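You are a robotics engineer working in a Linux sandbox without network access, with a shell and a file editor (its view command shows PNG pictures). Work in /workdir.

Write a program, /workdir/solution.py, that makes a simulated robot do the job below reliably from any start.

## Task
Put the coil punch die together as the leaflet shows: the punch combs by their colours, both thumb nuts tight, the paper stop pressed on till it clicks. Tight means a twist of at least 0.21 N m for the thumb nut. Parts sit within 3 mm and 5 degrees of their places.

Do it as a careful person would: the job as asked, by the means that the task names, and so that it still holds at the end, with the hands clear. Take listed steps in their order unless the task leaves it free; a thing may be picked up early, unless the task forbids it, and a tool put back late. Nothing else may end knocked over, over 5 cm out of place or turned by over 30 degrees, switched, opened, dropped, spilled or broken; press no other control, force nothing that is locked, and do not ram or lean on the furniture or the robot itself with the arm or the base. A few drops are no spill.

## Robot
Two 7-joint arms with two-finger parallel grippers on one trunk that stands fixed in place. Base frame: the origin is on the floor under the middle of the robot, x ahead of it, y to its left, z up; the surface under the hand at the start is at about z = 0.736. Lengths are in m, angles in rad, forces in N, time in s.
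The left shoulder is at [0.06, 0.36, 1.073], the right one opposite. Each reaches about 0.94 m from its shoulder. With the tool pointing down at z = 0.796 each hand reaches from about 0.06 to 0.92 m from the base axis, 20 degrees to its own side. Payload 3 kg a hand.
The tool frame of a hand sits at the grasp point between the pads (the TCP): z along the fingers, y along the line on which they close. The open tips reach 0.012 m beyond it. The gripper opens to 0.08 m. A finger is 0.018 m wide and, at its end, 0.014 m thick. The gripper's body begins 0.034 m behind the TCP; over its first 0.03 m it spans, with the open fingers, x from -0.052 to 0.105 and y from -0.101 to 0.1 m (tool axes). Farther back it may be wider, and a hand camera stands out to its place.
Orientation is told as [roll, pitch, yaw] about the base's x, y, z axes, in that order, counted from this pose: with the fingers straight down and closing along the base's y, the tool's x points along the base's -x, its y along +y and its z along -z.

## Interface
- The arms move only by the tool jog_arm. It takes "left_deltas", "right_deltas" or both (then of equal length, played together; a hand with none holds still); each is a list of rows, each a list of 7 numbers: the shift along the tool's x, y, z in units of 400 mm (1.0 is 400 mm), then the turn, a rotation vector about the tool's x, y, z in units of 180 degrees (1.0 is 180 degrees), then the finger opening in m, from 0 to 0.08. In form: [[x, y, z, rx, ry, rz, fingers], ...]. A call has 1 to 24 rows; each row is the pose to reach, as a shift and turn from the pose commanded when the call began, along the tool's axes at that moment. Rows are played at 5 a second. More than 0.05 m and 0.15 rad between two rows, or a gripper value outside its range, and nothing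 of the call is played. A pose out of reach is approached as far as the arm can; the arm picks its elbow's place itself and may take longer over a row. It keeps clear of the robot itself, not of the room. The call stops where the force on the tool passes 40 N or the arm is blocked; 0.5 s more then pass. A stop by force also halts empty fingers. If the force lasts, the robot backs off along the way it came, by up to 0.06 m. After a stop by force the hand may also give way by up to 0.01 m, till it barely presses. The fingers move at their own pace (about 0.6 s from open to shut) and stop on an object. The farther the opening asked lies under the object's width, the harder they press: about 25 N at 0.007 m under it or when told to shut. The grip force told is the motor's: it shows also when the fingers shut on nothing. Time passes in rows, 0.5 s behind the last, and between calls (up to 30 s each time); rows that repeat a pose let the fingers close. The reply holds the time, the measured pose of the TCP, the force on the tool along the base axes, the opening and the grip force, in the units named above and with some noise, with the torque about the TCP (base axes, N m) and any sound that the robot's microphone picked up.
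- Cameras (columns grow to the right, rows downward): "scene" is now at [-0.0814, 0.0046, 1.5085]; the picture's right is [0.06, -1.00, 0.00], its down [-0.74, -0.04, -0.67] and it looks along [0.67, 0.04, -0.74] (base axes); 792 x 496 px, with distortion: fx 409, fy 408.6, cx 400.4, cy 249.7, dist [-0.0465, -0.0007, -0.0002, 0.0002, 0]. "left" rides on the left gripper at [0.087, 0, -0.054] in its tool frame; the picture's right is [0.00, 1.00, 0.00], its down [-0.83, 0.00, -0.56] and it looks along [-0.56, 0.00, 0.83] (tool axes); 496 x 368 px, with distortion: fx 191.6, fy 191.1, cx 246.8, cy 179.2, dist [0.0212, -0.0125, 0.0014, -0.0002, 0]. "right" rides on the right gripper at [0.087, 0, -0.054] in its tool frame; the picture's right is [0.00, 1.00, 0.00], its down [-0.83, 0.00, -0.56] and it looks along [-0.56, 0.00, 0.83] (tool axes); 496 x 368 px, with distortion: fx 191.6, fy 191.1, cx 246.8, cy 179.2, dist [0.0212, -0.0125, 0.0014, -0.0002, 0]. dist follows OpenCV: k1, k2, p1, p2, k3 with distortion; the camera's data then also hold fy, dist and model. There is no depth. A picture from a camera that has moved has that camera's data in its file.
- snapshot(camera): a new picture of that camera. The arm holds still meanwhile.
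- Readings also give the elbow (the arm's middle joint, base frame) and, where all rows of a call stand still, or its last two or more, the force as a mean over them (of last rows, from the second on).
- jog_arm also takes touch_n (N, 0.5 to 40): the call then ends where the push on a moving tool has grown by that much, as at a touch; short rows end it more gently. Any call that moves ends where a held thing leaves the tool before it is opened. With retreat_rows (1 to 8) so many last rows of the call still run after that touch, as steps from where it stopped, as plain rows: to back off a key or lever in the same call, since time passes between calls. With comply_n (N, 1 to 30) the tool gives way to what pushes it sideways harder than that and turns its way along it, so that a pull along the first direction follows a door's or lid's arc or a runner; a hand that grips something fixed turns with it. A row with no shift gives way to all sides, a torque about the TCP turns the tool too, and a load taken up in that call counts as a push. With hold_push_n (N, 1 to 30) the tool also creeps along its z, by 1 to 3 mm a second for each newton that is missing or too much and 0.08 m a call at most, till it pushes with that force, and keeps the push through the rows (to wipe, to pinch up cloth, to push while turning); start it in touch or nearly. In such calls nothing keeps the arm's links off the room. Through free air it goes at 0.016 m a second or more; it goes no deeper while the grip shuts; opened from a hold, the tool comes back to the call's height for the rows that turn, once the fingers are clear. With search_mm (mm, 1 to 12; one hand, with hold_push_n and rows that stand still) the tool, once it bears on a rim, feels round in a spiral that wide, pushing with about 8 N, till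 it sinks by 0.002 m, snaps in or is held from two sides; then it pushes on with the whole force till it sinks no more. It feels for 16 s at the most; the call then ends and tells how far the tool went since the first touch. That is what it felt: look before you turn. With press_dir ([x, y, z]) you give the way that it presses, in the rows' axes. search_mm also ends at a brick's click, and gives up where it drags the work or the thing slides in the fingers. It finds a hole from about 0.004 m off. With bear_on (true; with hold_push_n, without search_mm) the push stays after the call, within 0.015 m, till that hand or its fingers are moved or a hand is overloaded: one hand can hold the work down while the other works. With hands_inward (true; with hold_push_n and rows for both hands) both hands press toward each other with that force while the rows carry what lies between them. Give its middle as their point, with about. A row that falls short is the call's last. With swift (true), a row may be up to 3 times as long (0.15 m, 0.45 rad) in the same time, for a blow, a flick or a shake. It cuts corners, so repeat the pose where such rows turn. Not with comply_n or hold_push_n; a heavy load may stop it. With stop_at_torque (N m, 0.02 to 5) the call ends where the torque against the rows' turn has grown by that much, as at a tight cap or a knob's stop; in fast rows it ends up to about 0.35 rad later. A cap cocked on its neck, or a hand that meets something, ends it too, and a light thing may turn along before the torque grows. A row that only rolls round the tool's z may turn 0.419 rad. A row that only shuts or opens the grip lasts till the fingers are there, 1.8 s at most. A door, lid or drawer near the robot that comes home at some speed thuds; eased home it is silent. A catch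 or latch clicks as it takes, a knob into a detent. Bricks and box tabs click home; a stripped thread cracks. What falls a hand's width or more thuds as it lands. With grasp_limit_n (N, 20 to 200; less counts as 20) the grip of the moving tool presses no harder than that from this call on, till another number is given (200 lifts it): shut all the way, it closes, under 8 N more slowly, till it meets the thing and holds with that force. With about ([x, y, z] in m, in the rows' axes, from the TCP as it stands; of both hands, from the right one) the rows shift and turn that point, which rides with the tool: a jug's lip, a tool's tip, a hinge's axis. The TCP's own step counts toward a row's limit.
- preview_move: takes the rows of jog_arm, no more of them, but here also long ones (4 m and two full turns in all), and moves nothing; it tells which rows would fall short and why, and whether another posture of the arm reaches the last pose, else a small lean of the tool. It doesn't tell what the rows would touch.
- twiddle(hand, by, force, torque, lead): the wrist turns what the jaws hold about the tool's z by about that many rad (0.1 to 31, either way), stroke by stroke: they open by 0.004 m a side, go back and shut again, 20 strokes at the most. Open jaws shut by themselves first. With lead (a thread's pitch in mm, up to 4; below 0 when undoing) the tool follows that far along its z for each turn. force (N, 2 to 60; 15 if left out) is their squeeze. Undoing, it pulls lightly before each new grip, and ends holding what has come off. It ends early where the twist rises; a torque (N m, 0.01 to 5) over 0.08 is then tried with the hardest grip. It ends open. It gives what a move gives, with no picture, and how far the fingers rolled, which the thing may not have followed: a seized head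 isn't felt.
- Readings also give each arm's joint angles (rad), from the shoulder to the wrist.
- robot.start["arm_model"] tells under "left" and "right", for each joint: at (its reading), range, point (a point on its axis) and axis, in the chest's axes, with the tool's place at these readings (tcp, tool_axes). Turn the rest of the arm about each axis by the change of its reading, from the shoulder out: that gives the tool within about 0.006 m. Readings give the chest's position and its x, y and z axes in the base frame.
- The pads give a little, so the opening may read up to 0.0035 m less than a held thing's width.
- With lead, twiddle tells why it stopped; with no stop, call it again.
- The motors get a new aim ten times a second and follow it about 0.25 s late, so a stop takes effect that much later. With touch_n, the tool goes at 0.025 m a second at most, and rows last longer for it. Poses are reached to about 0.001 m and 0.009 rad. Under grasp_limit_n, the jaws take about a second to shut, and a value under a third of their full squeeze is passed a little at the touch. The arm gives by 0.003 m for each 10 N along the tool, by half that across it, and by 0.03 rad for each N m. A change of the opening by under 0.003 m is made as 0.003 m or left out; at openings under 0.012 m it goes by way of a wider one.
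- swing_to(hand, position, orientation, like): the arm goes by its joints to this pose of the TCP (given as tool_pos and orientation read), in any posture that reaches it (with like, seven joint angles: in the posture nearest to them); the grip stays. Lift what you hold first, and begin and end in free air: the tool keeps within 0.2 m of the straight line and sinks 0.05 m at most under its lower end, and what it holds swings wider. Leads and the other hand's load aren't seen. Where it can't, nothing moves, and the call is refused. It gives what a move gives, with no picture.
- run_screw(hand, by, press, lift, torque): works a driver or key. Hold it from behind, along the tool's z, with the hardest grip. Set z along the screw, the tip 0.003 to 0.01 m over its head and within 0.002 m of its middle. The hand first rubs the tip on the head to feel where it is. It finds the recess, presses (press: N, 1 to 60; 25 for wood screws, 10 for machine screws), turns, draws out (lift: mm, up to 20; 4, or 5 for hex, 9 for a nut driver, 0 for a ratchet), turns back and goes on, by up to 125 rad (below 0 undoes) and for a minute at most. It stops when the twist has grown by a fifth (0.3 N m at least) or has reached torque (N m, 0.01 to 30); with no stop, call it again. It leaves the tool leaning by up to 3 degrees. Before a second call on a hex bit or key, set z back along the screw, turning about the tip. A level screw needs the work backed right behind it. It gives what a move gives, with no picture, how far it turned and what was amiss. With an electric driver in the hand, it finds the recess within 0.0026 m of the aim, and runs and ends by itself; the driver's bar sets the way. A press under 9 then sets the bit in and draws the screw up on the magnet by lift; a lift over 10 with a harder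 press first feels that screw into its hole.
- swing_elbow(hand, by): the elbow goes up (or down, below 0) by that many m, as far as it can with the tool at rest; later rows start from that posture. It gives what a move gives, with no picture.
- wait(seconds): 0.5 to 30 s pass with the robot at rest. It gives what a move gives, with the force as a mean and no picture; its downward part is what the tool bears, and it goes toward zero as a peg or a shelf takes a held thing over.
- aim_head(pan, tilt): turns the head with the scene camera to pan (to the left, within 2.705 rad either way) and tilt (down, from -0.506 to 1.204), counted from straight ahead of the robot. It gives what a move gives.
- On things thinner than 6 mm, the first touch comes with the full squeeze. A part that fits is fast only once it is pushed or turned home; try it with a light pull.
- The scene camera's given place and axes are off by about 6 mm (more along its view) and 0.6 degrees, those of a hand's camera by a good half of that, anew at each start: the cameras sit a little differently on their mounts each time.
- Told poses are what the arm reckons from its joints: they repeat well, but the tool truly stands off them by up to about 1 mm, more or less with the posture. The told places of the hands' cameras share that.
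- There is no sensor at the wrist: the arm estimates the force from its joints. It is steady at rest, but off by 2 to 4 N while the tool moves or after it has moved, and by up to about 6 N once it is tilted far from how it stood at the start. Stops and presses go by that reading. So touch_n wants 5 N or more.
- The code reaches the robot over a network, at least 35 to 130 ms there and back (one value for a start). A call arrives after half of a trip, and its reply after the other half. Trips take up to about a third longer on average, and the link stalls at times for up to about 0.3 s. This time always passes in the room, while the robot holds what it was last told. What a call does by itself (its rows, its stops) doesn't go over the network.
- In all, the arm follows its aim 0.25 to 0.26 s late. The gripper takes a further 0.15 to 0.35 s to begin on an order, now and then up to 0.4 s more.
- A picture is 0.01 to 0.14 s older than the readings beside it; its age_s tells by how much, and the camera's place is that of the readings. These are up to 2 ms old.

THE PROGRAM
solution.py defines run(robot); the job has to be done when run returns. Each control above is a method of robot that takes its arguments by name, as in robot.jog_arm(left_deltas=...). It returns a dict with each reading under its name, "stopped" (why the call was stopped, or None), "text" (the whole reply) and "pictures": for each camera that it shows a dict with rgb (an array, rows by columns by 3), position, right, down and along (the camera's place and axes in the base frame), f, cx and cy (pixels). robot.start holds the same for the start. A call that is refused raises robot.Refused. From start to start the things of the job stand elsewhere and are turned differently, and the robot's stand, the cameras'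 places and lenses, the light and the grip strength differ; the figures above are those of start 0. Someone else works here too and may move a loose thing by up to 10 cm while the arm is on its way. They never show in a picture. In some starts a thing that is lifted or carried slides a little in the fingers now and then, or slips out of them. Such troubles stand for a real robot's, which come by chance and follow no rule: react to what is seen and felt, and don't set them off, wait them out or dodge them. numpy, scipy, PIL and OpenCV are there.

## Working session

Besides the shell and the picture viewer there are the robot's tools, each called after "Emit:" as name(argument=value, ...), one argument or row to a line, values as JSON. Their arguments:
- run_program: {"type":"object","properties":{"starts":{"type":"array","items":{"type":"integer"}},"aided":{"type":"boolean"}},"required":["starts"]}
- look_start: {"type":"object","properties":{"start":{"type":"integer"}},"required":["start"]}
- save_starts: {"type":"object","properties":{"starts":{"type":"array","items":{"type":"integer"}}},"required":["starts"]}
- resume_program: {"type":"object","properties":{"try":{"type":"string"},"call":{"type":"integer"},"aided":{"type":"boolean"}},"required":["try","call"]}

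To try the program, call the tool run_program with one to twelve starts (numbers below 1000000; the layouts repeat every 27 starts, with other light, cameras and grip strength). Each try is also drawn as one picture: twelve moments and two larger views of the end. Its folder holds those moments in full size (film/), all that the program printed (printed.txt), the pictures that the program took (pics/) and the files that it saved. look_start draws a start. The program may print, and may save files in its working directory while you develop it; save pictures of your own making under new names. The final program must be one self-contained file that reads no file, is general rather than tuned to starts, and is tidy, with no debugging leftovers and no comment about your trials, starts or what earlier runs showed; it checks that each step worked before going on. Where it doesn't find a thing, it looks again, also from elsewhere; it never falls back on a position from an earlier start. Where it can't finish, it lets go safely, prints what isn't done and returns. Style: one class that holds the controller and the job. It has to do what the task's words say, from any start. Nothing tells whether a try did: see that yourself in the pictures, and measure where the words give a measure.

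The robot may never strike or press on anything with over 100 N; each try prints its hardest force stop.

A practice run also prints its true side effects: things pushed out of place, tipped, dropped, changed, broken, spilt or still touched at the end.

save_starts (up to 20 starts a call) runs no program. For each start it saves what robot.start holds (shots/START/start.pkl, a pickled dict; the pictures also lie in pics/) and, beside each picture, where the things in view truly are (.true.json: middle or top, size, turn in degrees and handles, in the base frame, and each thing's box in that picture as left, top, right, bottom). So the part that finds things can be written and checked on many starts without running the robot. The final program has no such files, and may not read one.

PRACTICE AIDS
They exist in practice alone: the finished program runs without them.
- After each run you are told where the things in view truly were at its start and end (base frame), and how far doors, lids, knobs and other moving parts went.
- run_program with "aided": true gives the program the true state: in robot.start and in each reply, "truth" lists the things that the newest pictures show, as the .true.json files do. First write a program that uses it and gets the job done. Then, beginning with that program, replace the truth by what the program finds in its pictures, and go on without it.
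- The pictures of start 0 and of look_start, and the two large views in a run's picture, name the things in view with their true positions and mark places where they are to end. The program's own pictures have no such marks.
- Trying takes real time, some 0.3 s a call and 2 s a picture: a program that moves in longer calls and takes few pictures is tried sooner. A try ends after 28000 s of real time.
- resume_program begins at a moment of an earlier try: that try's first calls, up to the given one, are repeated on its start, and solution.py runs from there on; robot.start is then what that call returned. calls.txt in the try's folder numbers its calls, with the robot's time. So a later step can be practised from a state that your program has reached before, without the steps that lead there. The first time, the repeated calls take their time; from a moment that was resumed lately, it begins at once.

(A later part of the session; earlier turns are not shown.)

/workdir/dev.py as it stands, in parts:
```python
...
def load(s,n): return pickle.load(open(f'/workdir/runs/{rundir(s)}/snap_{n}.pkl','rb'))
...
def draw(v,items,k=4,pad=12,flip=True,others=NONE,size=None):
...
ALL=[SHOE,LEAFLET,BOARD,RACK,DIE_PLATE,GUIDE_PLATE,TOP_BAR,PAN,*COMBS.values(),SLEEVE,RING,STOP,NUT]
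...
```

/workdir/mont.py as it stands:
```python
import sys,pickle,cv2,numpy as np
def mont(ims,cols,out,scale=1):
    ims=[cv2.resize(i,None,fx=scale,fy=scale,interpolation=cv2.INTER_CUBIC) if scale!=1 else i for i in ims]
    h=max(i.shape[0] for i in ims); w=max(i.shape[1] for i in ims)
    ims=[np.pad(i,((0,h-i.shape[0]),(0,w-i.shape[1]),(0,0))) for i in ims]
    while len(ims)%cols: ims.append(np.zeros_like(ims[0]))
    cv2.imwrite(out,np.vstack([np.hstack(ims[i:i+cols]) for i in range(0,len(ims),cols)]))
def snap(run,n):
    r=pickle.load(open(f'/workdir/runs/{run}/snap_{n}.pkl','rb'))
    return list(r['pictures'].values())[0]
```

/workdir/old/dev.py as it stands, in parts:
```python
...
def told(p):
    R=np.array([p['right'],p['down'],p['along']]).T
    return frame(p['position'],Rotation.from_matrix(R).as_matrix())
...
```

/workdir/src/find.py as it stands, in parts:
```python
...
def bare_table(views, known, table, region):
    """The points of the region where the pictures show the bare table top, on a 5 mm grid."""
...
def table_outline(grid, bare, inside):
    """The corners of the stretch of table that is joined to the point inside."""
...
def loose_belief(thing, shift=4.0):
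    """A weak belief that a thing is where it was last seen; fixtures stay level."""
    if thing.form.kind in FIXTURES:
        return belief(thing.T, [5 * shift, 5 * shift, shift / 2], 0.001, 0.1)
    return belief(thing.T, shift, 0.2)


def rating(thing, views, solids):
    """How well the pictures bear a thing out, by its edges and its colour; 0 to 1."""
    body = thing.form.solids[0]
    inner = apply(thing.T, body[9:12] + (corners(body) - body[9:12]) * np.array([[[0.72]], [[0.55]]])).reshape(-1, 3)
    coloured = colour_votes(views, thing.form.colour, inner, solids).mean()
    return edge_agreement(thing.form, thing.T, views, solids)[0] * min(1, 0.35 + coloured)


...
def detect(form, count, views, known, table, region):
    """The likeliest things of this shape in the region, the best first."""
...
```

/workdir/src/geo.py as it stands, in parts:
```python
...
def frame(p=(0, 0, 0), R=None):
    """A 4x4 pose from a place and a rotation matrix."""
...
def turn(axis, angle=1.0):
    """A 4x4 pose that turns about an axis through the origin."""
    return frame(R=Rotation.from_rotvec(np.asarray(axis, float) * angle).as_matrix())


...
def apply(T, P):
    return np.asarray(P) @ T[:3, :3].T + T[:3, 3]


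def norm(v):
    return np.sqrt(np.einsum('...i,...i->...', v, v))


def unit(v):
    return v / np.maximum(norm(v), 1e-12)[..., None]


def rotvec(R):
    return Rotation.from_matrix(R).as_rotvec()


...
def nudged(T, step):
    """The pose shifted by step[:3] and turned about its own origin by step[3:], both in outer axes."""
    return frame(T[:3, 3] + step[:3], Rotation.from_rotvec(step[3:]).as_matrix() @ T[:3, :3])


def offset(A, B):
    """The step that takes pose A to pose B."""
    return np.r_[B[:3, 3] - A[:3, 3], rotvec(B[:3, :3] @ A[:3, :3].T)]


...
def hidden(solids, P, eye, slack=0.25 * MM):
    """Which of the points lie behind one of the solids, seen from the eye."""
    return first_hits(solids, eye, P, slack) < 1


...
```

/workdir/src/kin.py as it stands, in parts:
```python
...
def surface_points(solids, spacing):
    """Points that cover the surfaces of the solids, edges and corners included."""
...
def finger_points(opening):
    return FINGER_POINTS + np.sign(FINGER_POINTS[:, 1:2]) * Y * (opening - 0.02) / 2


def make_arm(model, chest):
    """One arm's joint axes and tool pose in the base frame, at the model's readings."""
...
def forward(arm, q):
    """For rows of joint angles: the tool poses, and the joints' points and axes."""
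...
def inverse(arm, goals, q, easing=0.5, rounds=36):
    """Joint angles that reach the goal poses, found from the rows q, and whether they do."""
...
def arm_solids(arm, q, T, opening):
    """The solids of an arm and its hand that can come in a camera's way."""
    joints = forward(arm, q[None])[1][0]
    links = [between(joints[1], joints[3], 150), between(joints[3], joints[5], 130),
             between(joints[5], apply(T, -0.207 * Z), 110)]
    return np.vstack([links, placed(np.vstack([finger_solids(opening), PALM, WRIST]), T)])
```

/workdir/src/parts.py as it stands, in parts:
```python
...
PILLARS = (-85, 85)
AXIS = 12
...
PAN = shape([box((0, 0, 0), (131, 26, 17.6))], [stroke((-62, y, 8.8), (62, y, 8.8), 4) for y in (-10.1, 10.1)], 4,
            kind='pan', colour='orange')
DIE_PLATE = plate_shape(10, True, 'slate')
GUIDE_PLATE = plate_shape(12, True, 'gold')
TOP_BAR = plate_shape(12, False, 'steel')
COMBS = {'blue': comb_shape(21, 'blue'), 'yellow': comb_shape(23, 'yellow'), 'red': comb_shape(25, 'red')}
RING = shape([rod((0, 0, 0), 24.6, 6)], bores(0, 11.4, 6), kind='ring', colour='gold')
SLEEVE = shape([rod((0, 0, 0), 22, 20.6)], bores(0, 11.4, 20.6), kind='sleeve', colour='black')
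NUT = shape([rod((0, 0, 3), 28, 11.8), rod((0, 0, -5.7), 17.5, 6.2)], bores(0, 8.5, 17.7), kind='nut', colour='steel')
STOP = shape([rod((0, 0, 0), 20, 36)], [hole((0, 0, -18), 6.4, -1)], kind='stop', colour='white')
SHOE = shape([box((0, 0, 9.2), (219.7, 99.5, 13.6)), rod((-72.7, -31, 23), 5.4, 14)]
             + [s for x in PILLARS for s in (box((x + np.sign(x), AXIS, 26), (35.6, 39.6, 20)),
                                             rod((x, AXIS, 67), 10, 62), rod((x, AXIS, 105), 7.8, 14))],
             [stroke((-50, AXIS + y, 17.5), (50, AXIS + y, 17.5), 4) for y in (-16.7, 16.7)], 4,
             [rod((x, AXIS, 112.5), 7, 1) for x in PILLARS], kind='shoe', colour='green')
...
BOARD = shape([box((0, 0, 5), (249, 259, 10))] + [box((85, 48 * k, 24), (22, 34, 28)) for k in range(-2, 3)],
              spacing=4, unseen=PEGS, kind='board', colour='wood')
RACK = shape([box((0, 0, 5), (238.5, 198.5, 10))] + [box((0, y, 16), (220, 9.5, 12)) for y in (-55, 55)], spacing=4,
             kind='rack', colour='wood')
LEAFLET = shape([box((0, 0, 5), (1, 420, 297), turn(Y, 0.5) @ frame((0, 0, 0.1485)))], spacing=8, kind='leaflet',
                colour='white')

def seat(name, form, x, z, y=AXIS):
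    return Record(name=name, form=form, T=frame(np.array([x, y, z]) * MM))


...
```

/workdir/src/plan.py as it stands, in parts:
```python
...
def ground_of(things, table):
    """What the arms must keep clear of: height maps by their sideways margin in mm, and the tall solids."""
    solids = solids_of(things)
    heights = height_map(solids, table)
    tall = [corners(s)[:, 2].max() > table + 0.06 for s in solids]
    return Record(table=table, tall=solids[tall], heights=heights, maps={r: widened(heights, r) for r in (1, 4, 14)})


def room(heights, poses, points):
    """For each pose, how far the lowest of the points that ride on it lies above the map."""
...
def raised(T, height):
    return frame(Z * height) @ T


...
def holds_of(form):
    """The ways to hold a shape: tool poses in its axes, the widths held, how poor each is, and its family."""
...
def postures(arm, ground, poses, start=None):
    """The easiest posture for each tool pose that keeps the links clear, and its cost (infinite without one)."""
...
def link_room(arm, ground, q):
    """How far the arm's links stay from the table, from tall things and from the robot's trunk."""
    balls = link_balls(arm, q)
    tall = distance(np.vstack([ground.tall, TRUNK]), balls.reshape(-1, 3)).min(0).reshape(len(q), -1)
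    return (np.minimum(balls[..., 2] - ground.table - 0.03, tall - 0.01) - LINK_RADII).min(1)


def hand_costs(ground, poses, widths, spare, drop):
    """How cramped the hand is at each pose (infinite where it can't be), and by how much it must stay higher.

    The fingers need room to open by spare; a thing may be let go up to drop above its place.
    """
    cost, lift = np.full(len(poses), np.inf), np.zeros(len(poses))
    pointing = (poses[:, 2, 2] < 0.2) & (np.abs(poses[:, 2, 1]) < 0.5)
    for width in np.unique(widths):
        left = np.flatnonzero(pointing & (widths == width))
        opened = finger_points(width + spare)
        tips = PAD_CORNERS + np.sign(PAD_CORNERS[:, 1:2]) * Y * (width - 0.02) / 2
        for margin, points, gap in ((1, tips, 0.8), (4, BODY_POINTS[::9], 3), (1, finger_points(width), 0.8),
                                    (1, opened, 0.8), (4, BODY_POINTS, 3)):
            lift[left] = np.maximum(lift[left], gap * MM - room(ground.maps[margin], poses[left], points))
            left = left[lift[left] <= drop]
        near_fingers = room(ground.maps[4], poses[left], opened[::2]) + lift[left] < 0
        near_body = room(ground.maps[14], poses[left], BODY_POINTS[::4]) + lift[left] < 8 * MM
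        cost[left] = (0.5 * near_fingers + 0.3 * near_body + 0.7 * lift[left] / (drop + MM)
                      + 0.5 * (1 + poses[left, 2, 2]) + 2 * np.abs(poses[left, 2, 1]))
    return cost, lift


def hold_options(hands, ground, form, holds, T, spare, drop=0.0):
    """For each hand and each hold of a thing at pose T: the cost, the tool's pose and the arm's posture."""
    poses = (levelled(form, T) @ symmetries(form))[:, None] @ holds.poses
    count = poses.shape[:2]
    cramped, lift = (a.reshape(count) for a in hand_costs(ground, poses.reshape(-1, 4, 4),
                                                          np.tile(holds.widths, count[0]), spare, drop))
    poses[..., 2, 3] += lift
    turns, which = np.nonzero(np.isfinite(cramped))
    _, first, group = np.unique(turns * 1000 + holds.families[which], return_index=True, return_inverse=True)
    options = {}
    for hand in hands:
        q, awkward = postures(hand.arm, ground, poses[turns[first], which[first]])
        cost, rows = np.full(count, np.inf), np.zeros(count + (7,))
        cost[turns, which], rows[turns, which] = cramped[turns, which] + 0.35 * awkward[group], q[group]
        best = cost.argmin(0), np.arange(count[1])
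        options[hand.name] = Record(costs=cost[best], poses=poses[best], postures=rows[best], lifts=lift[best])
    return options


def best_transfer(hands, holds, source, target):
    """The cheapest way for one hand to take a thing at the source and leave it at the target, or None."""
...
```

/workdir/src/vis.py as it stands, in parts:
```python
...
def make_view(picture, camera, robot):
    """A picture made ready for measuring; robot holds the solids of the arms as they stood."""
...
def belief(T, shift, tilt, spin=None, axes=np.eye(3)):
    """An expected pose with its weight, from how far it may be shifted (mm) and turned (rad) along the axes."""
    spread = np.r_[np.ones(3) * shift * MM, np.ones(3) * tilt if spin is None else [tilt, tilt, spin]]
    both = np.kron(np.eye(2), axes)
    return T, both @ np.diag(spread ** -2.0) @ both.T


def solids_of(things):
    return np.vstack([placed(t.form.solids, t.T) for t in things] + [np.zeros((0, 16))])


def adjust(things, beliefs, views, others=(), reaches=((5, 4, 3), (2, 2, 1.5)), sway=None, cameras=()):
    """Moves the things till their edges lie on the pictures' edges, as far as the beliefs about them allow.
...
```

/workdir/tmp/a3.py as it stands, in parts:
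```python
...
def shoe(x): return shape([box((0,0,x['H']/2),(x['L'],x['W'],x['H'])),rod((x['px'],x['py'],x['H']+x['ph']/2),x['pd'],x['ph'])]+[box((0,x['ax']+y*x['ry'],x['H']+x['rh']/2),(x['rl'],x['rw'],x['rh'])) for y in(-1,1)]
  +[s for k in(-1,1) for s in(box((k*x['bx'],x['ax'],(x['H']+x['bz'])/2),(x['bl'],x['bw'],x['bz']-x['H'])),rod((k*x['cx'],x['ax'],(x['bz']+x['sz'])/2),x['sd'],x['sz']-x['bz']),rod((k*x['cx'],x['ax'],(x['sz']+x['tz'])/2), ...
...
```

View /workdir/tmp/a.png

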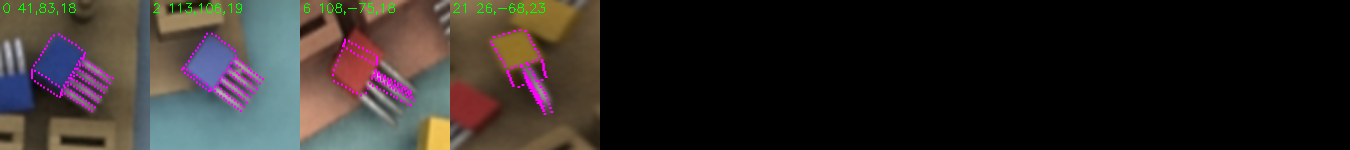

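```bash
cd /workdir; cat >> src/plan.py <<'E'


def tool_pose(yaw, pitch):
    return turn(Z, yaw) @ turn(Y, pitch) @ DOWN


def near_posture(arm, T, q):
    """The posture next to q that reaches the pose, or None."""
    found, reached = inverse(arm, T[None], q[None], 0)
    return found[0] if reached[0] else None


def straightened(arm, a, b):
    """Postures in short steps from a to b along which the tool keeps to a straight line as far as it can."""
    ends = forward(arm, np.array([a, b]))[0][:, :3, 3]
    count = int(max(np.abs(b - a)[:6].max() / 0.7, abs(b[6] - a[6]) / 1.6, norm(ends[1] - ends[0]) / 0.35)) + 1
    shares = np.arange(1, count + 1)[:, None] / count
    q = a + shares * (b - a)
    poses = forward(arm, q)[0]
    poses[:, :3, 3] = ends[0] + shares * (ends[1] - ends[0])
    found, reached = inverse(arm, poses, q, 0)
    return list(np.where((reached & (np.abs(found - q).max(1) < 0.6))[:, None], found, q))


def route(arm, ground, points, start, goal):
    """Postures that lead from start to goal with the links and the points on the tool clear, or None."""
    def detours(q):
        T = forward(arm, q[None])[0][0]
        inward = unit((arm.points[1] - T[:3, 3]) * [1, 1, 0])
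        found = [near_posture(arm, frame(up * Z + back * inward) @ T, q) for up, back in (
            (0.04, 0), (0.09, 0), (0.15, 0), (0.05, 0.08), (0.12, 0.15), (0.22, 0.1), (0.25, 0.25))]
        return [q] + [f for f in found if f is not None]

    def leg(a, b):
        if a is b:
            return []
        stops = straightened(arm, a, b)
        q = np.vstack([np.linspace(c, d, 25)[1:] for c, d in zip([a] + stops, stops)])
        gaps = room(ground.maps[14], forward(arm, q)[0], points)
        needed = np.minimum(np.linspace(0, 40 * MM, len(q)), np.linspace(40 * MM, 0, len(q))).clip(None, 12 * MM)
        return stops if (gaps > needed).all() and link_room(arm, ground, q[3:-3]).min() > -0.01 else None

    direct = leg(start, goal)
    if direct is not None:
        return direct
    outs = [(q, stops) for q in detours(start) for stops in [leg(start, q)] if stops is not None]
    ins = [(q, stops) for q in detours(goal) for stops in [leg(q, goal)] if stops is not None]
    for i, j in sorted(itertools.product(range(len(outs)), range(len(ins))), key=lambda ij: (max(ij), sum(ij))):
        middle = leg(outs[i][0], ins[j][0])
        if middle is not None:
            return outs[i][1] + middle + ins[j][1]
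    return None


def viewpoints(hand, ground, solids, point, distances):
    """The tool poses from which a hand's camera has the point in plain view, with their postures and costs."""
    poses, costs = [], []
    for (k, away), yaw, pitch in itertools.product(enumerate(distances), np.arange(12) * np.pi / 6, (-0.25, 0.1, 0.45)):
        camera = tool_pose(yaw, pitch) @ LENS @ turn(X, -0.2)
        camera[:3, 3] = point - away * camera[:3, 2]
        if not hidden(solids, point[None] + 4 * MM * Z, camera[:3, 3])[0]:
            poses.append(camera @ turn(X, 0.2) @ inv(LENS))
            costs.append(0.5 * k)
    poses, costs = np.reshape(poses, (-1, 4, 4)), np.array(costs)
    free = room(ground.maps[14], poses, np.vstack([BODY_POINTS[::2], finger_points(0.08)[::3]])) > 25 * MM
    q, awkward = postures(hand.arm, ground, poses[free])
    return [Record(hand=hand, T=T, q=row, cost=cost, way=unit(apply(T, LENS[:3, 3]) - point))
            for T, row, cost in zip(poses[free], q, costs[free] + 0.3 * awkward) if np.isfinite(cost)]
E
cat > src/job.py <<'E'


# ---------------------------------------------------------------- the controller and the job

TABLE_GUESS = 0.736
WORKSPACE = np.array([[0.3, -0.55], [1.1, -0.55], [1.1, 0.75], [0.3, 0.75]])
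LOOSE_FORMS = (DIE_PLATE, GUIDE_PLATE, TOP_BAR, PAN, *COMBS.values(), SLEEVE, RING, STOP, NUT)


class DieAssembler:
    """Drives both arms and puts the die together. A RuntimeError stands for a setback within a step."""

    def __init__(self, robot):
        self.robot = robot
        start = robot.start
        chest = frame(start['chest position'], np.array(start['chest axes']).T)
        self.hands = [Record(name=name, side=side, arm=make_arm(start['arm_model'][name], chest), load=None,
                             camera=Record(name=name, error=np.eye(4)), asked=start[name + '_width'], parked=False)
                      for name, side in (('left', 1), ('right', -1))]
        self.head = Record(name='scene', error=np.eye(4))
        self.read(start)
        for hand in self.hands:
            hand.aim = hand.T
        self.table, self.region = TABLE_GUESS, WORKSPACE
        self.shoe, self.fixtures, self.loose, self.seated = None, [], [], []
        self.holds = {}

    # ---- what is known

    def known(self, *without):
        things = self.fixtures + self.seated + self.loose + [self.shoe] * (self.shoe is not None)
        return [t for t in things if all(t is not w for w in without)]

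    def ground(self, *without):
        return ground_of(self.known(*without), self.table)

    def holds_for(self, form):
        key = form.kind, form.colour
        if key not in self.holds:
            self.holds[key] = holds_of(form)
        return self.holds[key]

    # ---- moving

    def read(self, reply):
        for hand in self.hands:
            get = {key[len(hand.name) + 1:]: value for key, value in reply.items() if key.startswith(hand.name)}
            hand.T = frame(get['tool_pos'], Rotation.from_euler('xyz', get['orientation']).as_matrix()) @ DOWN
            hand.q, hand.force, hand.opening = np.array(get['joint angles']), np.array(get['ft_force']), get['width']
        return reply

    def play(self, hand, poses, **options):
        """Plays tool poses as rows and returns the reply."""
        rows = [np.r_[step[:3, 3] / 0.4, rotvec(step[:3, :3]) / np.pi, hand.asked].tolist()
                for step in (inv(hand.aim) @ T for T in poses)]
        reply = self.read(self.robot.jog_arm(**{hand.name + '_deltas': rows}, **options))
        hand.aim, hand.parked = hand.T if reply['stopped'] else poses[-1], False
        return reply

    def jog(self, hand, goal, step=0.02, **options):
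        """Moves the tool straight to the goal, by step a row; returns why it was stopped, if it was."""
        way = offset(hand.aim, goal)
        count = int(max(norm(way[:3]) / step, norm(way[3:]) / min(5 * step, 0.12))) + 1
        poses = [nudged(hand.aim, way * k / count) for k in range(1, count + 1)]
        for k in range(0, count, 24):
            stopped = self.play(hand, poses[k:k + 24], **options)['stopped']
            if stopped:
                return stopped
        return None

    def set_jaws(self, hand, opening):
        if abs(opening - hand.asked) > MM / 2:
            hand.asked = float(np.clip(opening, 0, 0.08))
            self.play(hand, [hand.aim] * 2)

    def riding_points(self, hand):
        points = [BODY_POINTS[::2], finger_points(max(hand.opening, 0))[::3]]
        if hand.load:
            points.append(apply(hand.grip, surface_points(hand.load.form.solids, 8 * MM)))
        return np.vstack(points)

    def travel(self, hand, T, q, ground):
        """Takes the tool through free air to the pose T, in the posture q."""
        for other in self.hands:
            if other is not hand:
                self.park(other, ground)
        self.follow(hand, T, q, ground)

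    def follow(self, hand, T, q, ground):
        points = self.riding_points(hand)
        gap = room(ground.maps[14], hand.T[None], points)[0]
        if gap < 10 * MM:
            self.jog(hand, raised(hand.aim, min(18 * MM - gap, 0.15)))
        stops = route(hand.arm, ground, points, hand.q, q)
        if stops is None:
            raise RuntimeError('no free way for the arm')
        for k, stop in enumerate(stops, 1):
            goal = T if k == len(stops) else forward(hand.arm, stop[None])[0][0]
            angles = Rotation.from_matrix((goal @ DOWN)[:3, :3]).as_euler('xyz')
            reply = self.read(self.robot.swing_to(hand=hand.name, position=goal[:3, 3].tolist(),
                                                  orientation=angles.tolist(), like=stop.tolist()))
            hand.aim, hand.parked = hand.T if reply['stopped'] else goal, False
            if reply['stopped']:
                raise RuntimeError('the arm was stopped on its way: ' + reply['stopped'])
            self.check_load(hand)

    def park(self, hand, ground):
        if not hand.parked:
            T = frame([0.33, 0.6 * hand.side, self.table + 0.33]) @ tool_pose(0.6 * hand.side, 0)
            self.follow(hand, T, postures(hand.arm, ground, T[None])[0][0], ground)
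            hand.parked = True

    def hover(self, hand, T, q, ground, least):
        """Travels to a free place straight above the pose T."""
        height = max(least, 18 * MM - room(ground.maps[14], T[None], self.riding_points(hand))[0])
        inward = unit((hand.arm.points[1] - T[:3, 3]) * [1, 1, 0])
        for back in (0, 0.01, 0.02, 0.04):
            above = frame(height * Z + back * inward) @ T
            found = near_posture(hand.arm, above, q)
            if found is not None:
                return self.travel(hand, above, found, ground)
        raise RuntimeError('the place above the work is out of reach')

    # ---- seeing

    def snap(self, camera):
        self.read(self.robot.wait(seconds=0.5))
        picture = self.robot.snapshot(camera=camera.name)['pictures'][camera.name]
        return make_view(picture, camera, np.vstack([arm_solids(h.arm, h.q, h.T, h.opening) for h in self.hands]))

    def look_at(self, point, count, distances, hands=None, ground=None, had=()):
        """New views of a point from directions that differ from each other and from the views had."""
        solids = solids_of([t for t in self.known() if norm(t.T[:3, 3] - point) > 0.03])
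        ground = ground or self.ground()
        offers = [v for hand in hands or self.hands for v in viewpoints(hand, ground, solids, point, distances)]
        views = []
        while offers and len(views) < count:
            ways = np.array([unit(v.T[:3, 3] - point) for v in (*had, *views)] + [-Z])
            offers.sort(key=lambda v: v.cost + 0.5 * v.hand.parked + 0.12 * np.abs(v.q - v.hand.q).max()
                        - 2.5 * min(norm(ways - v.way).min(), 0.9) - 0.7 * v.way[2])
            offer = offers.pop(0)
            self.set_jaws(offer.hand, 0.08)
            try:
                self.travel(offer.hand, offer.T, offer.q, ground)
            except (RuntimeError, self.robot.Refused):
                continue
            views.append(self.snap(offer.hand.camera))
        return views

    def overview(self, ground):
        for hand in self.hands:
            self.park(hand, ground)
        return self.snap(self.head)

    def calibrate(self, things, views, reaches):
        """Fits the things and the cameras' mounts together."""
        cameras = [self.head] + [hand.camera for hand in self.hands]
        beliefs = [belief(t.T, 30, 0.0005, 0.1) if t.form.kind in FIXTURES else loose_belief(t) for t in things]
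        adjust(things, beliefs, views, self.known(*things), reaches, 0.4, cameras)
        self.table = self.shoe.T[2, 3]

    def search(self, form, count, views, region=None):
        found = detect(form, count, views, self.known(), self.table, self.region if region is None else region)
        for view in views:
            view.maps.clear()
        return found[:count]

    def survey(self):
        """Finds the shoe, the things round it and the loose parts, and measures where the cameras sit."""
        blocks = [box((640, 0, 0), (560, 1400, 240)), box((900, 100, 0), (500, 1000, 580))]
        unknown = ground_of([Record(form=Record(solids=blocks), T=frame(self.table * Z))], self.table)
        self.read(self.robot.aim_head(pan=0.1, tilt=0.85))
        views = [self.overview(unknown)]
        self.shoe = self.search(SHOE, 1, views)[0]
        for hand in self.hands:
            views += self.look_at(self.shoe.T[:3, 3] + 0.02 * Z, 3, (0.3, 0.38, 0.46), [hand], unknown)
        self.calibrate([self.shoe], views, ((12, 10, 8), (6, 5, 4), (3, 2, 2)))
        for form in (LEAFLET, BOARD):
            self.fixtures += self.search(form, 1, views)
        self.region = table_outline(*bare_table(views, self.known(), self.table, WORKSPACE), self.shoe.T[:3, 3])
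        self.fixtures += self.search(RACK, 1, views)
        for fixture, count in zip(self.fixtures[1:], (5, 3)):
            views += self.look_at(fixture.T[:3, 3] + 0.02 * Z, count, (0.22, 0.28))
        for hand in self.hands[::-1]:
            views += self.look_at(self.shoe.T[:3, 3] + 0.04 * Z, 2, (0.2, 0.26), [hand])
        self.fixtures.pop()
        self.calibrate([self.shoe] + self.fixtures[1:], views, ((4, 3, 2), (2, 1.5)))
        self.region = table_outline(*bare_table(views, self.known(), self.table, WORKSPACE), self.shoe.T[:3, 3])
        for form in LOOSE_FORMS:
            self.loose += self.search(form, sum(s.form is form for step in STEPS for s in step), views)
            if form is PAN:
                self.fixtures += self.search(RACK, 1, views)
        self.calibrate([self.shoe] + [t for t in self.loose if t.rating > CLEAR_RATING], views, ((2, 1.5, 1.5),))
        return views

    # ---- handling

    def check_load(self, hand):
        if hand.load and hand.opening < hand.width - 6 * MM:
            hand.load = None
            raise RuntimeError('the part is not in the jaws')

    def pick(self, thing, plan):
        hand, ground = plan.hand, self.ground(thing)
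        spare = next((s for s in (24 * MM, 16 * MM, 10 * MM, 7 * MM)
                      if room(ground.maps[1], plan.take[None], finger_points(plan.width + s))[0] > 0), 4 * MM)
        self.set_jaws(hand, 0.08)
        self.hover(hand, plan.take, plan.take_posture, self.ground(), 0.04)
        view, before = self.snap(hand.camera), thing.T
        adjust([thing], [belief(thing.T, 1, 0.05)], [view], self.known(thing), ((4, 3), (2, 1.5)))
        thing.rating = rating(thing, [view], solids_of(self.known(thing)))
        self.note('pick', thing, view, before)
        if thing.rating < 0.25:
            raise RuntimeError('the part is not where it was')
        take = frame(thing.T[:3, 3] - before[:3, 3]) @ plan.take
        self.set_jaws(hand, plan.width + spare)
        self.jog(hand, raised(take, 0.03))
        self.descend(hand, take, 6 * MM)
        if hand.T[2, 3] > take[2, 3] + 2.5 * MM:
            raise RuntimeError('the fingers met something')
        self.set_jaws(hand, 0)
        grip = inv(hand.T) @ thing.T
        planned = inv(take) @ thing.T
        grip[1, 3] = planned[1, 3]
        hand.load, hand.grip, hand.width = thing, inv(plan.hold), plan.width
        hand.grip[[0, 2], 3] = grip[[0, 2], 3]
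        self.loose = [t for t in self.loose if t is not thing]
        self.check_load(hand)
        self.jog(hand, raised(hand.aim, 0.03), 5 * MM)
        self.check_load(hand)
        self.measure_load(hand, self.snap(hand.camera), 1.0)

    def descend(self, hand, goal, stride, step=4 * MM, touch=7):
        """Lowers the tool along the vertical through the goal, making up for the joints' drag after each stride."""
        while True:
            left = hand.T[2, 3] - goal[2, 3]
            last = left < 1.3 * stride
            aim = goal if last else raised(goal, max(left - 0.03, stride) if left > 3 * stride else left - stride)
            lag = offset(hand.T, hand.aim)
            stopped = self.jog(hand, nudged(aim, lag.clip(-1, 1)), step, touch_n=touch)
            self.note('down', hand, aim, stopped)
            if stopped or last:
                return stopped

    def measure_load(self, hand, view, slack):
        thing = hand.load
        thing.T = before = hand.T @ hand.grip
        axes = hand.T[:3, :3]
        prior = belief(thing.T, np.array([slack, 0.3, slack]), np.array([0.006, 0.06 * slack, 0.006]), axes=axes)
        adjust([thing], [prior], [view], self.known(), ((5, 4, 3), (2, 1.5)))
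        hand.grip = inv(hand.T) @ thing.T
        thing.rating = rating(thing, [view], solids_of(self.known()))
        self.note('load', thing, view, before)

    def measure_die(self, view, load=()):
        before = self.shoe.T
        adjust([self.shoe], [belief(before, 0.7, 0.002, 0.004)], [view], [*self.known(self.shoe), *load], ((4, 3), (2, 1.5)))
        for thing in self.seated:
            thing.T = self.shoe.T @ inv(before) @ thing.T
        self.shoe.rating = rating(self.shoe, [view], solids_of([*self.known(self.shoe), *load]))
        self.note('die', self.shoe, view, before)

    def placement(self, hand, T, drop):
        """The best way to leave the held thing at the pose T."""
        holds = Record(poses=inv(hand.grip)[None], widths=np.array([hand.width]), families=np.zeros(1, int))
        option = hold_options([hand], self.ground(), hand.load.form, holds, T, 4 * MM, drop, 0.3)[hand.name]
        if not np.isfinite(option.costs[0]):
            raise RuntimeError('the part cannot be put there as it is held')
        return option.poses[0], option.postures[0], option.lifts[0]

    def insert(self, hand, place):
        thing, ground = hand.load, self.ground()
        tool, q, drop = self.placement(hand, self.shoe.T @ place.T, DROPS.get(thing.form.kind, 0) + 2 * MM)
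        home = inv(self.shoe.T) @ raised(tool, -drop) @ hand.grip
        entry = place.entry * MM
        self.hover(hand, tool, q, ground, entry - drop + 0.015)
        self.jog(hand, raised(self.shoe.T @ home @ inv(hand.grip), entry + 8 * MM), 6 * MM)
        view = self.snap(hand.camera)
        self.measure_load(hand, view, 0.6)
        self.measure_die(view, [thing])
        goal = self.shoe.T @ home @ inv(hand.grip)
        self.descend(hand, raised(goal, entry + 2 * MM), 3 * MM, 2 * MM)
        self.descend(hand, raised(goal, entry - 4 * MM), 3 * MM, 1 * MM)
        self.descend(hand, raised(goal, drop), 6 * MM, 1.5 * MM)
        if hand.T[2, 3] > goal[2, 3] + drop + 2 * MM:
            raise RuntimeError('the part does not go home')
        self.release(hand, self.shoe.T @ home)
        self.seated.append(thing)

    def release(self, hand, T):
        thing, hand.load = hand.load, None
        self.set_jaws(hand, hand.width + 5 * MM)
        thing.T = T
        self.jog(hand, raised(hand.aim, 0.03), 8 * MM)

    def bring(self, place):
        form, offers = place.form, []
        holds = self.holds_for(form)
        target = hold_options(self.hands, self.ground(), form, holds, self.shoe.T @ place.T, 4 * MM, DROPS.get(form.kind, 0))
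        for thing in self.loose:
            if thing.form is form:
                source = hold_options(self.hands, self.ground(thing), form, holds, thing.T, 4 * MM)
                plan = best_transfer(self.hands, holds, source, target)
                if plan:
                    offers.append((plan, thing))
        plan, thing = min(offers, key=lambda o: o[0].cost)
        self.note('plan', plan)
        self.pick(thing, plan)
        self.insert(plan.hand, place)
E
python - <<'E'
p='/workdir/src/plan.py'; s=open(p).read()
s=s.replace("def hand_costs(ground, poses, widths, spare, drop):","def hand_costs(ground, poses, widths, spare, drop, care):")
s=s.replace("gap * MM - room(","care * gap * MM - room(")
s=s.replace("T, spare, drop=0.0):","T, spare, drop=0.0, care=1.0):").replace("spare, drop))\n    poses[","spare, drop, care))\n    poses[")
open(p,'w').write(s)
p='/workdir/src/parts.py'; s=open(p).read()
a=s.index('def seat')
s=s[:a]+'''def seat(name, form, x, z, entry, y=AXIS):
    """A part's place on the shoe; entry is how far above it the part first meets what guides it."""
    return Record(name=name, form=form, T=frame(np.array([x, y, z]) * MM), entry=entry)


STEPS = [[seat('chip pan', PAN, 0, 25, 20)], [seat('die plate', DIE_PLATE, 0, 41, 77)],
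         [seat('spacer ring', RING, x, 49, 67) for x in PILLARS], [seat('guide plate', GUIDE_PLATE, 0, 58, 61)],
         [seat(f'{colour} comb', COMBS[colour], 24.8 * k, 74, 25 - 2 * abs(k))
          for k, colour in enumerate(('blue', 'yellow', 'red', 'yellow', 'blue'), -2)],
         [seat('sleeve', SLEEVE, x, 74.5, 49) for x in PILLARS], [seat('top bar', TOP_BAR, 0, 91, 28)],
         [seat('thumb nut', NUT, x, 106, 16) for x in PILLARS], [seat('paper stop', STOP, -72.7, 34, 14, -31)]]
DROPS = {'ring': 30 * MM, 'sleeve': 12 * MM, 'comb': 12 * MM, 'pan': 1 * MM}
'''
open(p,'w').write(s)
E
cat > devrun.py <<'E'
exec(open('/workdir/dev.py').read())
import traceback,copy
class Counting:
    """numbers the robot's calls, keeps the last reply"""
    def __init__(s,robot,log): s.r=robot; s.n=0; s.start=robot.start; s.Refused=robot.Refused; s.last=robot.start; s.log=log; s.t=robot.start['time_s']
    def __getattr__(s,name):
        f=getattr(s.r,name)
        def call(**kw):
            s.n+=1
            try: r=f(**kw)
            except s.r.Refused as e: s.log('REFUSED',name,str(e)[:200]); raise
            s.last=r; s.t=r.get('time_s',s.t)
            if name in('twiddle',) or r.get('stopped') or 'search_mm' in kw or 'microphone' in r['text'] or 'sound' in r['text'].lower():
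                s.log('  <%s>'%name,r.get('stopped'),'|',' / '.join(l for l in r['text'].split('\n') if not l.startswith(('left_','right_','chest','time_s','head')))[:400])
            return r
        return call
def mmdeg(o): return '%s %s'%((o[:3]*1000).round(1),np.degrees(o[3:]).round(1))
class Dev(DieAssembler):
    def __init__(s,robot,resume=None):
        s.file=open('log.txt','w'); s.k=0; s.t0=time.process_time()
        r=Counting(robot,s.log)
        if resume is None: DieAssembler.__init__(s,r)
        else:
            s.__dict__.update(thaw(resume)); s.robot=r; s.holds={}; r.n=s.calls
    def log(s,*a): print('%4d %5.0f %4.0f'%(s.robot.n,s.robot.t,time.process_time()-s.t0) if hasattr(s,'robot') else '',*a,file=s.file,flush=True)
    def save(s,name):
        s.read(s.robot.wait(seconds=.5)); s.calls=s.robot.n
        freeze({k:v for k,v in s.__dict__.items() if k not in('robot','file','holds','t0')},f'state_{name}.pkl'); s.log('SAVED',name)
    def snap(s,camera):
        v=DieAssembler.snap(s,camera); s.k+=1; v.k=s.k
        freeze(dict(picture=s.robot.last['pictures'][camera.name],camera=camera,robot=v.robot,known=s.known(),hands=s.hands,truth=s.robot.last.get('truth'),table=s.table,region=s.region),'v%03d.pkl'%s.k)
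        return v
    def note(s,what,*a):
        if what in('pick','load','die','seat'):
            t,v,b=a; o=offset(b,t.T); R=(v.told@inv(LENS))[:3,:3] if what=='load' else s.shoe.T[:3,:3]
            s.log(what,t.form.kind,'v%d'%v.k,mmdeg(np.r_[o[:3]@R,o[3:]@R]),'r%.2f'%t.rating)
            cv2.imwrite('n%03d_%s.jpg'%(v.k,what),draw(v,[(t.form,t.T)],size=480,pad=25,others=solids_of(s.known(t))))
        elif what=='down':
            h,aim,st=a; s.log('  down z%.1f'%((h.T[2,3]-s.table)*1000),'err',mmdeg(offset(aim,h.T)),'lag',((h.aim-h.T)[:3,3]*1000).round(1),'F',h.force,'w%.1f'%(h.opening*1000),'STOP' if st else '')
        elif what=='plan':
            p=a[0]; s.log('plan',p.hand.name,'c%.1f w%.0f lean %.0f>%.0f drop %.0f'%(p.cost,p.width*1000,*[np.degrees(np.arccos(-T[2,2]))*np.sign(T[2,0]) for T in(p.take,p.leave)],p.drop*1000))
        else: s.log(what,*a)
E
cat >> dev.py <<'E'
def _shared(): return ALL+[p for st in STEPS for p in st]
def freeze(x,path):
    sh={id(f):i for i,f in enumerate(_shared())}
    with open(path,'wb') as f:
        p=pickle.Pickler(f); p.persistent_id=lambda o:sh.get(id(o)); p.dump(x)
def thaw(path):
    with open(path,'rb') as f:
        u=pickle.Unpickler(f); u.persistent_load=lambda i:_shared()[i]; return u.load()
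def vload(run,k,cams=None):
    d=Record(**thaw(f'/workdir/runs/{run}/v%03d.pkl'%k)); d.view=make_view(d.picture,cams[d.camera.name] if cams else d.camera,d.robot); return d
E
cat > solution.py <<'E'
exec(open('/workdir/devrun.py').read())
def run(robot):
    d=Dev(robot)
    try:
        d.survey()
        for t in d.known(): d.log(t.form.kind,t.form.colour,t.T[:3,3],'%.2f'%t.rating)
        for i,step in enumerate(STEPS[:7]):
            for j,place in enumerate(step):
                d.save(f'{i}{j}'); d.log('=====',place.name); d.bring(place)
    except Exception: d.log(traceback.format_exc()[-700:])
E
```

```text
(no output)
```

Emit:
run_program(
  starts=[7],
)

```text
start 7: the program ran to its end; ended at 457 s after 298 calls; force stops 0; side effects: die punch is still touched; picture: runs/014_start7/film.png
truly, at the start (base frame, m): die shoe middle [0.607, 0.066, 0.805], turned -172.0 degrees; chip pan middle [0.793, 0.091, 0.757], turned 79.0 degrees; die plate middle [0.625, 0.308, 0.775], turned -93.0 degrees; guide plate middle [0.703, 0.335, 0.776], turned -94.0 degrees; top bar middle [0.785, 0.299, 0.776], turned -93.0 degrees; punch comb middle [0.8, -0.193, 0.769], turned 76.0 degrees; punch comb middle [0.838, -0.3, 0.77], turned 163.0 degrees; punch comb middle [0.693, -0.415, 0.771], turned -124.0 degrees; punch comb middle [0.845, -0.344, 0.77], turned -170.0 degrees; punch comb middle [0.804, -0.252, 0.769], turned 129.0 degrees; spacer ring middle [0.629, -0.171, 0.761], turned -87.0 degrees; pillar sleeve middle [0.486, -0.071, 0.759], turned -42.0 degrees; spacer ring middle [0.699, -0.203, 0.761], turned -80.0 degrees; pillar sleeve middle [0.793, -0.125, 0.759], turned -113.0 degrees; thumb nut middle [0.612, -0.259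, 0.767], turned -70.0 degrees; thumb nut middle [0.589, -0.314, 0.767], turned 7.0 degrees
truly, at the end (base frame, m): die shoe middle [0.607, 0.066, 0.805], turned -172.0 degrees; die plate middle [0.609, 0.054, 0.789], turned 8.0 degrees; guide plate middle [0.608, 0.054, 0.806], turned 8.0 degrees; top bar middle [0.785, 0.299, 0.776], turned -93.0 degrees; punch comb middle [0.657, 0.061, 0.812], turned -172.0 degrees; punch comb middle [0.838, -0.3, 0.77], turned 163.0 degrees; punch comb middle [0.693, -0.415, 0.771], turned -124.0 degrees; punch comb middle [0.633, 0.058, 0.814], turned 8.0 degrees; punch comb middle [0.804, -0.252, 0.769], turned 129.0 degrees; pillar sleeve middle [0.486, -0.071, 0.759], turned -42.0 degrees; spacer ring middle [0.525, 0.042, 0.797], turned 125.0 degrees; pillar sleeve middle [0.793, -0.125, 0.759], turned -113.0 degrees; thumb nut middle [0.612, -0.259, 0.767], turned -70.0 degrees; thumb nut middle [0.589, -0.314, 0.767], turned 7.0 degrees; paper stop middle [0.636, -0.361, 0.769], turned -163.0 degrees; leaflet middle [0.978, 0.097, 0.881], turned -101.0 degrees
```

```bash
cd /workdir; cut -c1-200 runs/014_start7/log.txt | awk 'NR<=200' | sed 's/  */ /g' | grep -v 'down' | head -90; wc -l runs/014_start7/calls.txt
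```

```text
 90 129 30 leaflet white [0.885 0.114 0.747] 0.63
 90 129 30 board wood [ 0.662 -0.26 0.748] 0.61
 90 129 30 rack wood [0.669 0.326 0.748] 0.22
 90 129 30 plate slate [0.625 0.309 0.775] 0.77
 90 129 30 plate gold [0.703 0.335 0.776] 0.81
 90 129 30 plate steel [0.785 0.299 0.776] 0.85
 90 129 30 pan orange [0.793 0.091 0.757] 0.74
 90 129 30 comb blue [ 0.8 -0.193 0.779] 0.70
 90 129 30 comb blue [ 0.804 -0.252 0.779] 0.59
 90 129 30 comb yellow [ 0.844 -0.344 0.782] 0.59
 90 129 30 comb yellow [ 0.838 -0.3 0.781] 0.54
 90 129 30 comb red [ 0.693 -0.415 0.783] 0.59
 90 129 30 sleeve black [ 0.486 -0.071 0.759] 0.85
 90 129 30 sleeve black [ 0.793 -0.125 0.759] 0.78
 90 129 30 ring gold [ 0.629 -0.171 0.761] 0.77
 90 129 30 ring gold [ 0.699 -0.203 0.761] 0.70
 90 129 30 stop white [ 0.636 -0.361 0.769] 0.55
 90 129 30 nut steel [ 0.589 -0.313 0.768] 0.82
 90 129 30 nut steel [ 0.612 -0.259 0.768] 0.80
 90 129 30 shoe green [0.607 0.066 0.748] 0.50
 91 154 30 SAVED 00
 91 154 30 ===== chip pan
 91 154 30 plan left c2.3 w26 lean 20>20 drop 0
 96 160 31 pick pan v20 [ 0.4 0.3 -0.2] [-1.4 0.8 0.3] r0.76
 104 170 31 load pan v21 [-0.4 0.3 0. ] [ 0.2 -1.6 -0.3] r0.50
 110 179 31 load pan v22 [-0.1 -0.2 0.1] [ 0.1 -0.4 -0.2] r0.47
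 110 179 31 die shoe v22 [-0.1 -0.1 0. ] [ 0. -0. 0.] r0.38
 120 192 31 SAVED 10
 120 192 31 ===== die plate
 120 192 32 plan left c1.3 w36 lean 15>15 drop 0
 126 200 32 pick plate v23 [ 0.1 -0.1 0.3] [-0.2 -0.7 -0.1] r0.69
 134 210 32 load plate v24 [ 0.3 0.2 -0.2] [ 0. 0.6 -0. ] r0.61
 140 217 32 load plate v25 [-0.3 0.1 -0. ] [ 0. -0. 0.] r0.59
 140 217 32 die shoe v25 [ 0.3 0.8 -0.2] [-0. 0. 0.] r0.20
 148 235 32 <jog_arm> stopped in row 5 (left hand): the force on the tool changed by as much as was asked; the commanded pose now lies on the row's line, as far along as the tool got | left join
 151 238 32 SAVED 20
 151 238 32 ===== spacer ring
 151 238 34 plan right c1.7 w25 lean -12>-10 drop 22
 157 250 34 pick ring v26 [ 0.3 0.1 -0.1] [-0.8 1.3 -0.1] r0.68
 165 260 34 load ring v27 [-0.4 0.1 -0.5] [-0. 1.3 0. ] r0.73
 170 265 35 load ring v28 [0.1 0. 0.2] [-0. 0.2 0. ] r0.69
 170 265 35 die shoe v28 [-0. -1. -0.1] [0. 0. 0.1] r0.48
 180 281 35 SAVED 21
 180 281 35 ===== spacer ring
 180 281 37 plan right c1.5 w25 lean -1>-0 drop 23
 184 288 37 pick ring v29 [ 0.3 -0.7 0.1] [-0.7 1.3 -0.1] r0.60
 192 299 37 load ring v30 [ 0.1 0.2 -0.1] [-0. 0.2 -0. ] r0.72
 197 306 37 load ring v31 [ 0.1 -0.1 0.1] [-0. 0.2 0. ] r0.79
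 197 306 37 die shoe v31 [-0.2 0.1 0.1] [-0. -0. -0.] r0.32
 207 323 37 SAVED 30
 207 323 37 ===== guide plate
 207 323 38 plan left c0.9 w36 lean 10>10 drop 0
 215 337 38 pick plate v32 [ 0.1 -0. 0.1] [-0.1 -0.3 -0. ] r0.84
 223 347 38 load plate v33 [0. 0.2 0.3] [0. 0. 0.1] r0.75
 229 355 38 load plate v34 [-0.2 -0. -0.4] [ 0. -0.1 -0. ] r0.65
 229 355 38 die shoe v34 [-0.2 0.1 -0.1] [0. 0. 0.1] r0.12
 239 373 38 SAVED 40
 239 373 38 ===== blue comb
 239 373 40 plan right c0.7 w16 lean 0>0 drop 0
 247 388 41 pick comb v35 [-0.1 -0.3 -0.2] [-1.3 -0.3 0.2] r0.71
 255 398 41 load comb v36 [ 0.1 0.4 -0.2] [-0.3 1. -0. ] r0.68
 260 404 41 load comb v37 [ 0.2 -0. -0.1] [ 0. 0.6 -0. ] r0.67
 260 404 41 die shoe v37 [0.8 0.3 0.2] [-0.1 0. -0.1] r0.38
 269 416 41 <jog_arm> stopped in row 4 (right hand): the force on the tool changed by as much as was asked; the commanded pose now lies on the row's line, as far along as the tool got | right jo
 272 420 41 SAVED 41
 272 420 41 ===== yellow comb
 272 420 43 plan right c0.7 w16 lean -1>0 drop 0
 278 431 43 pick comb v38 [-0. -0.2 0. ] [-1.2 1.4 -0.7] r0.72
 286 440 43 load comb v39 [-0.1 0.6 -0.1] [-0.3 0.9 0. ] r0.71
 292 449 43 load comb v40 [ 0.1 0.1 -0.2] [-0.2 -0.7 -0.1] r0.58
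 292 449 43 die shoe v40 [-0.4 -0. 0. ] [-0. 0. -0.1] r0.38
 298 457 43 <jog_arm> stopped in row 4 (right hand): the force on the tool changed by as much as was asked; the commanded pose now lies on the row's line, as far along as the tool got | right jo
 298 457 43 Traceback (most recent call last):
 File "solution.py", line 9, in run
 d.save(f'{i}{j}'); d.log('=====',place.name); d.bring(place)
 ~~~~~~~^^^^^^^
 File "/workdir/src/job.py", line 309, in bring
 self.insert(plan.hand, place)
 ~~~~~~~~~~~^^^^^^^^^^^^^^^^^^
 File "/workdir/src/job.py", line 286, in insert
 raise RuntimeError('the part does not go home')
RuntimeError: the part does not go home

298 runs/014_start7/calls.txt
```

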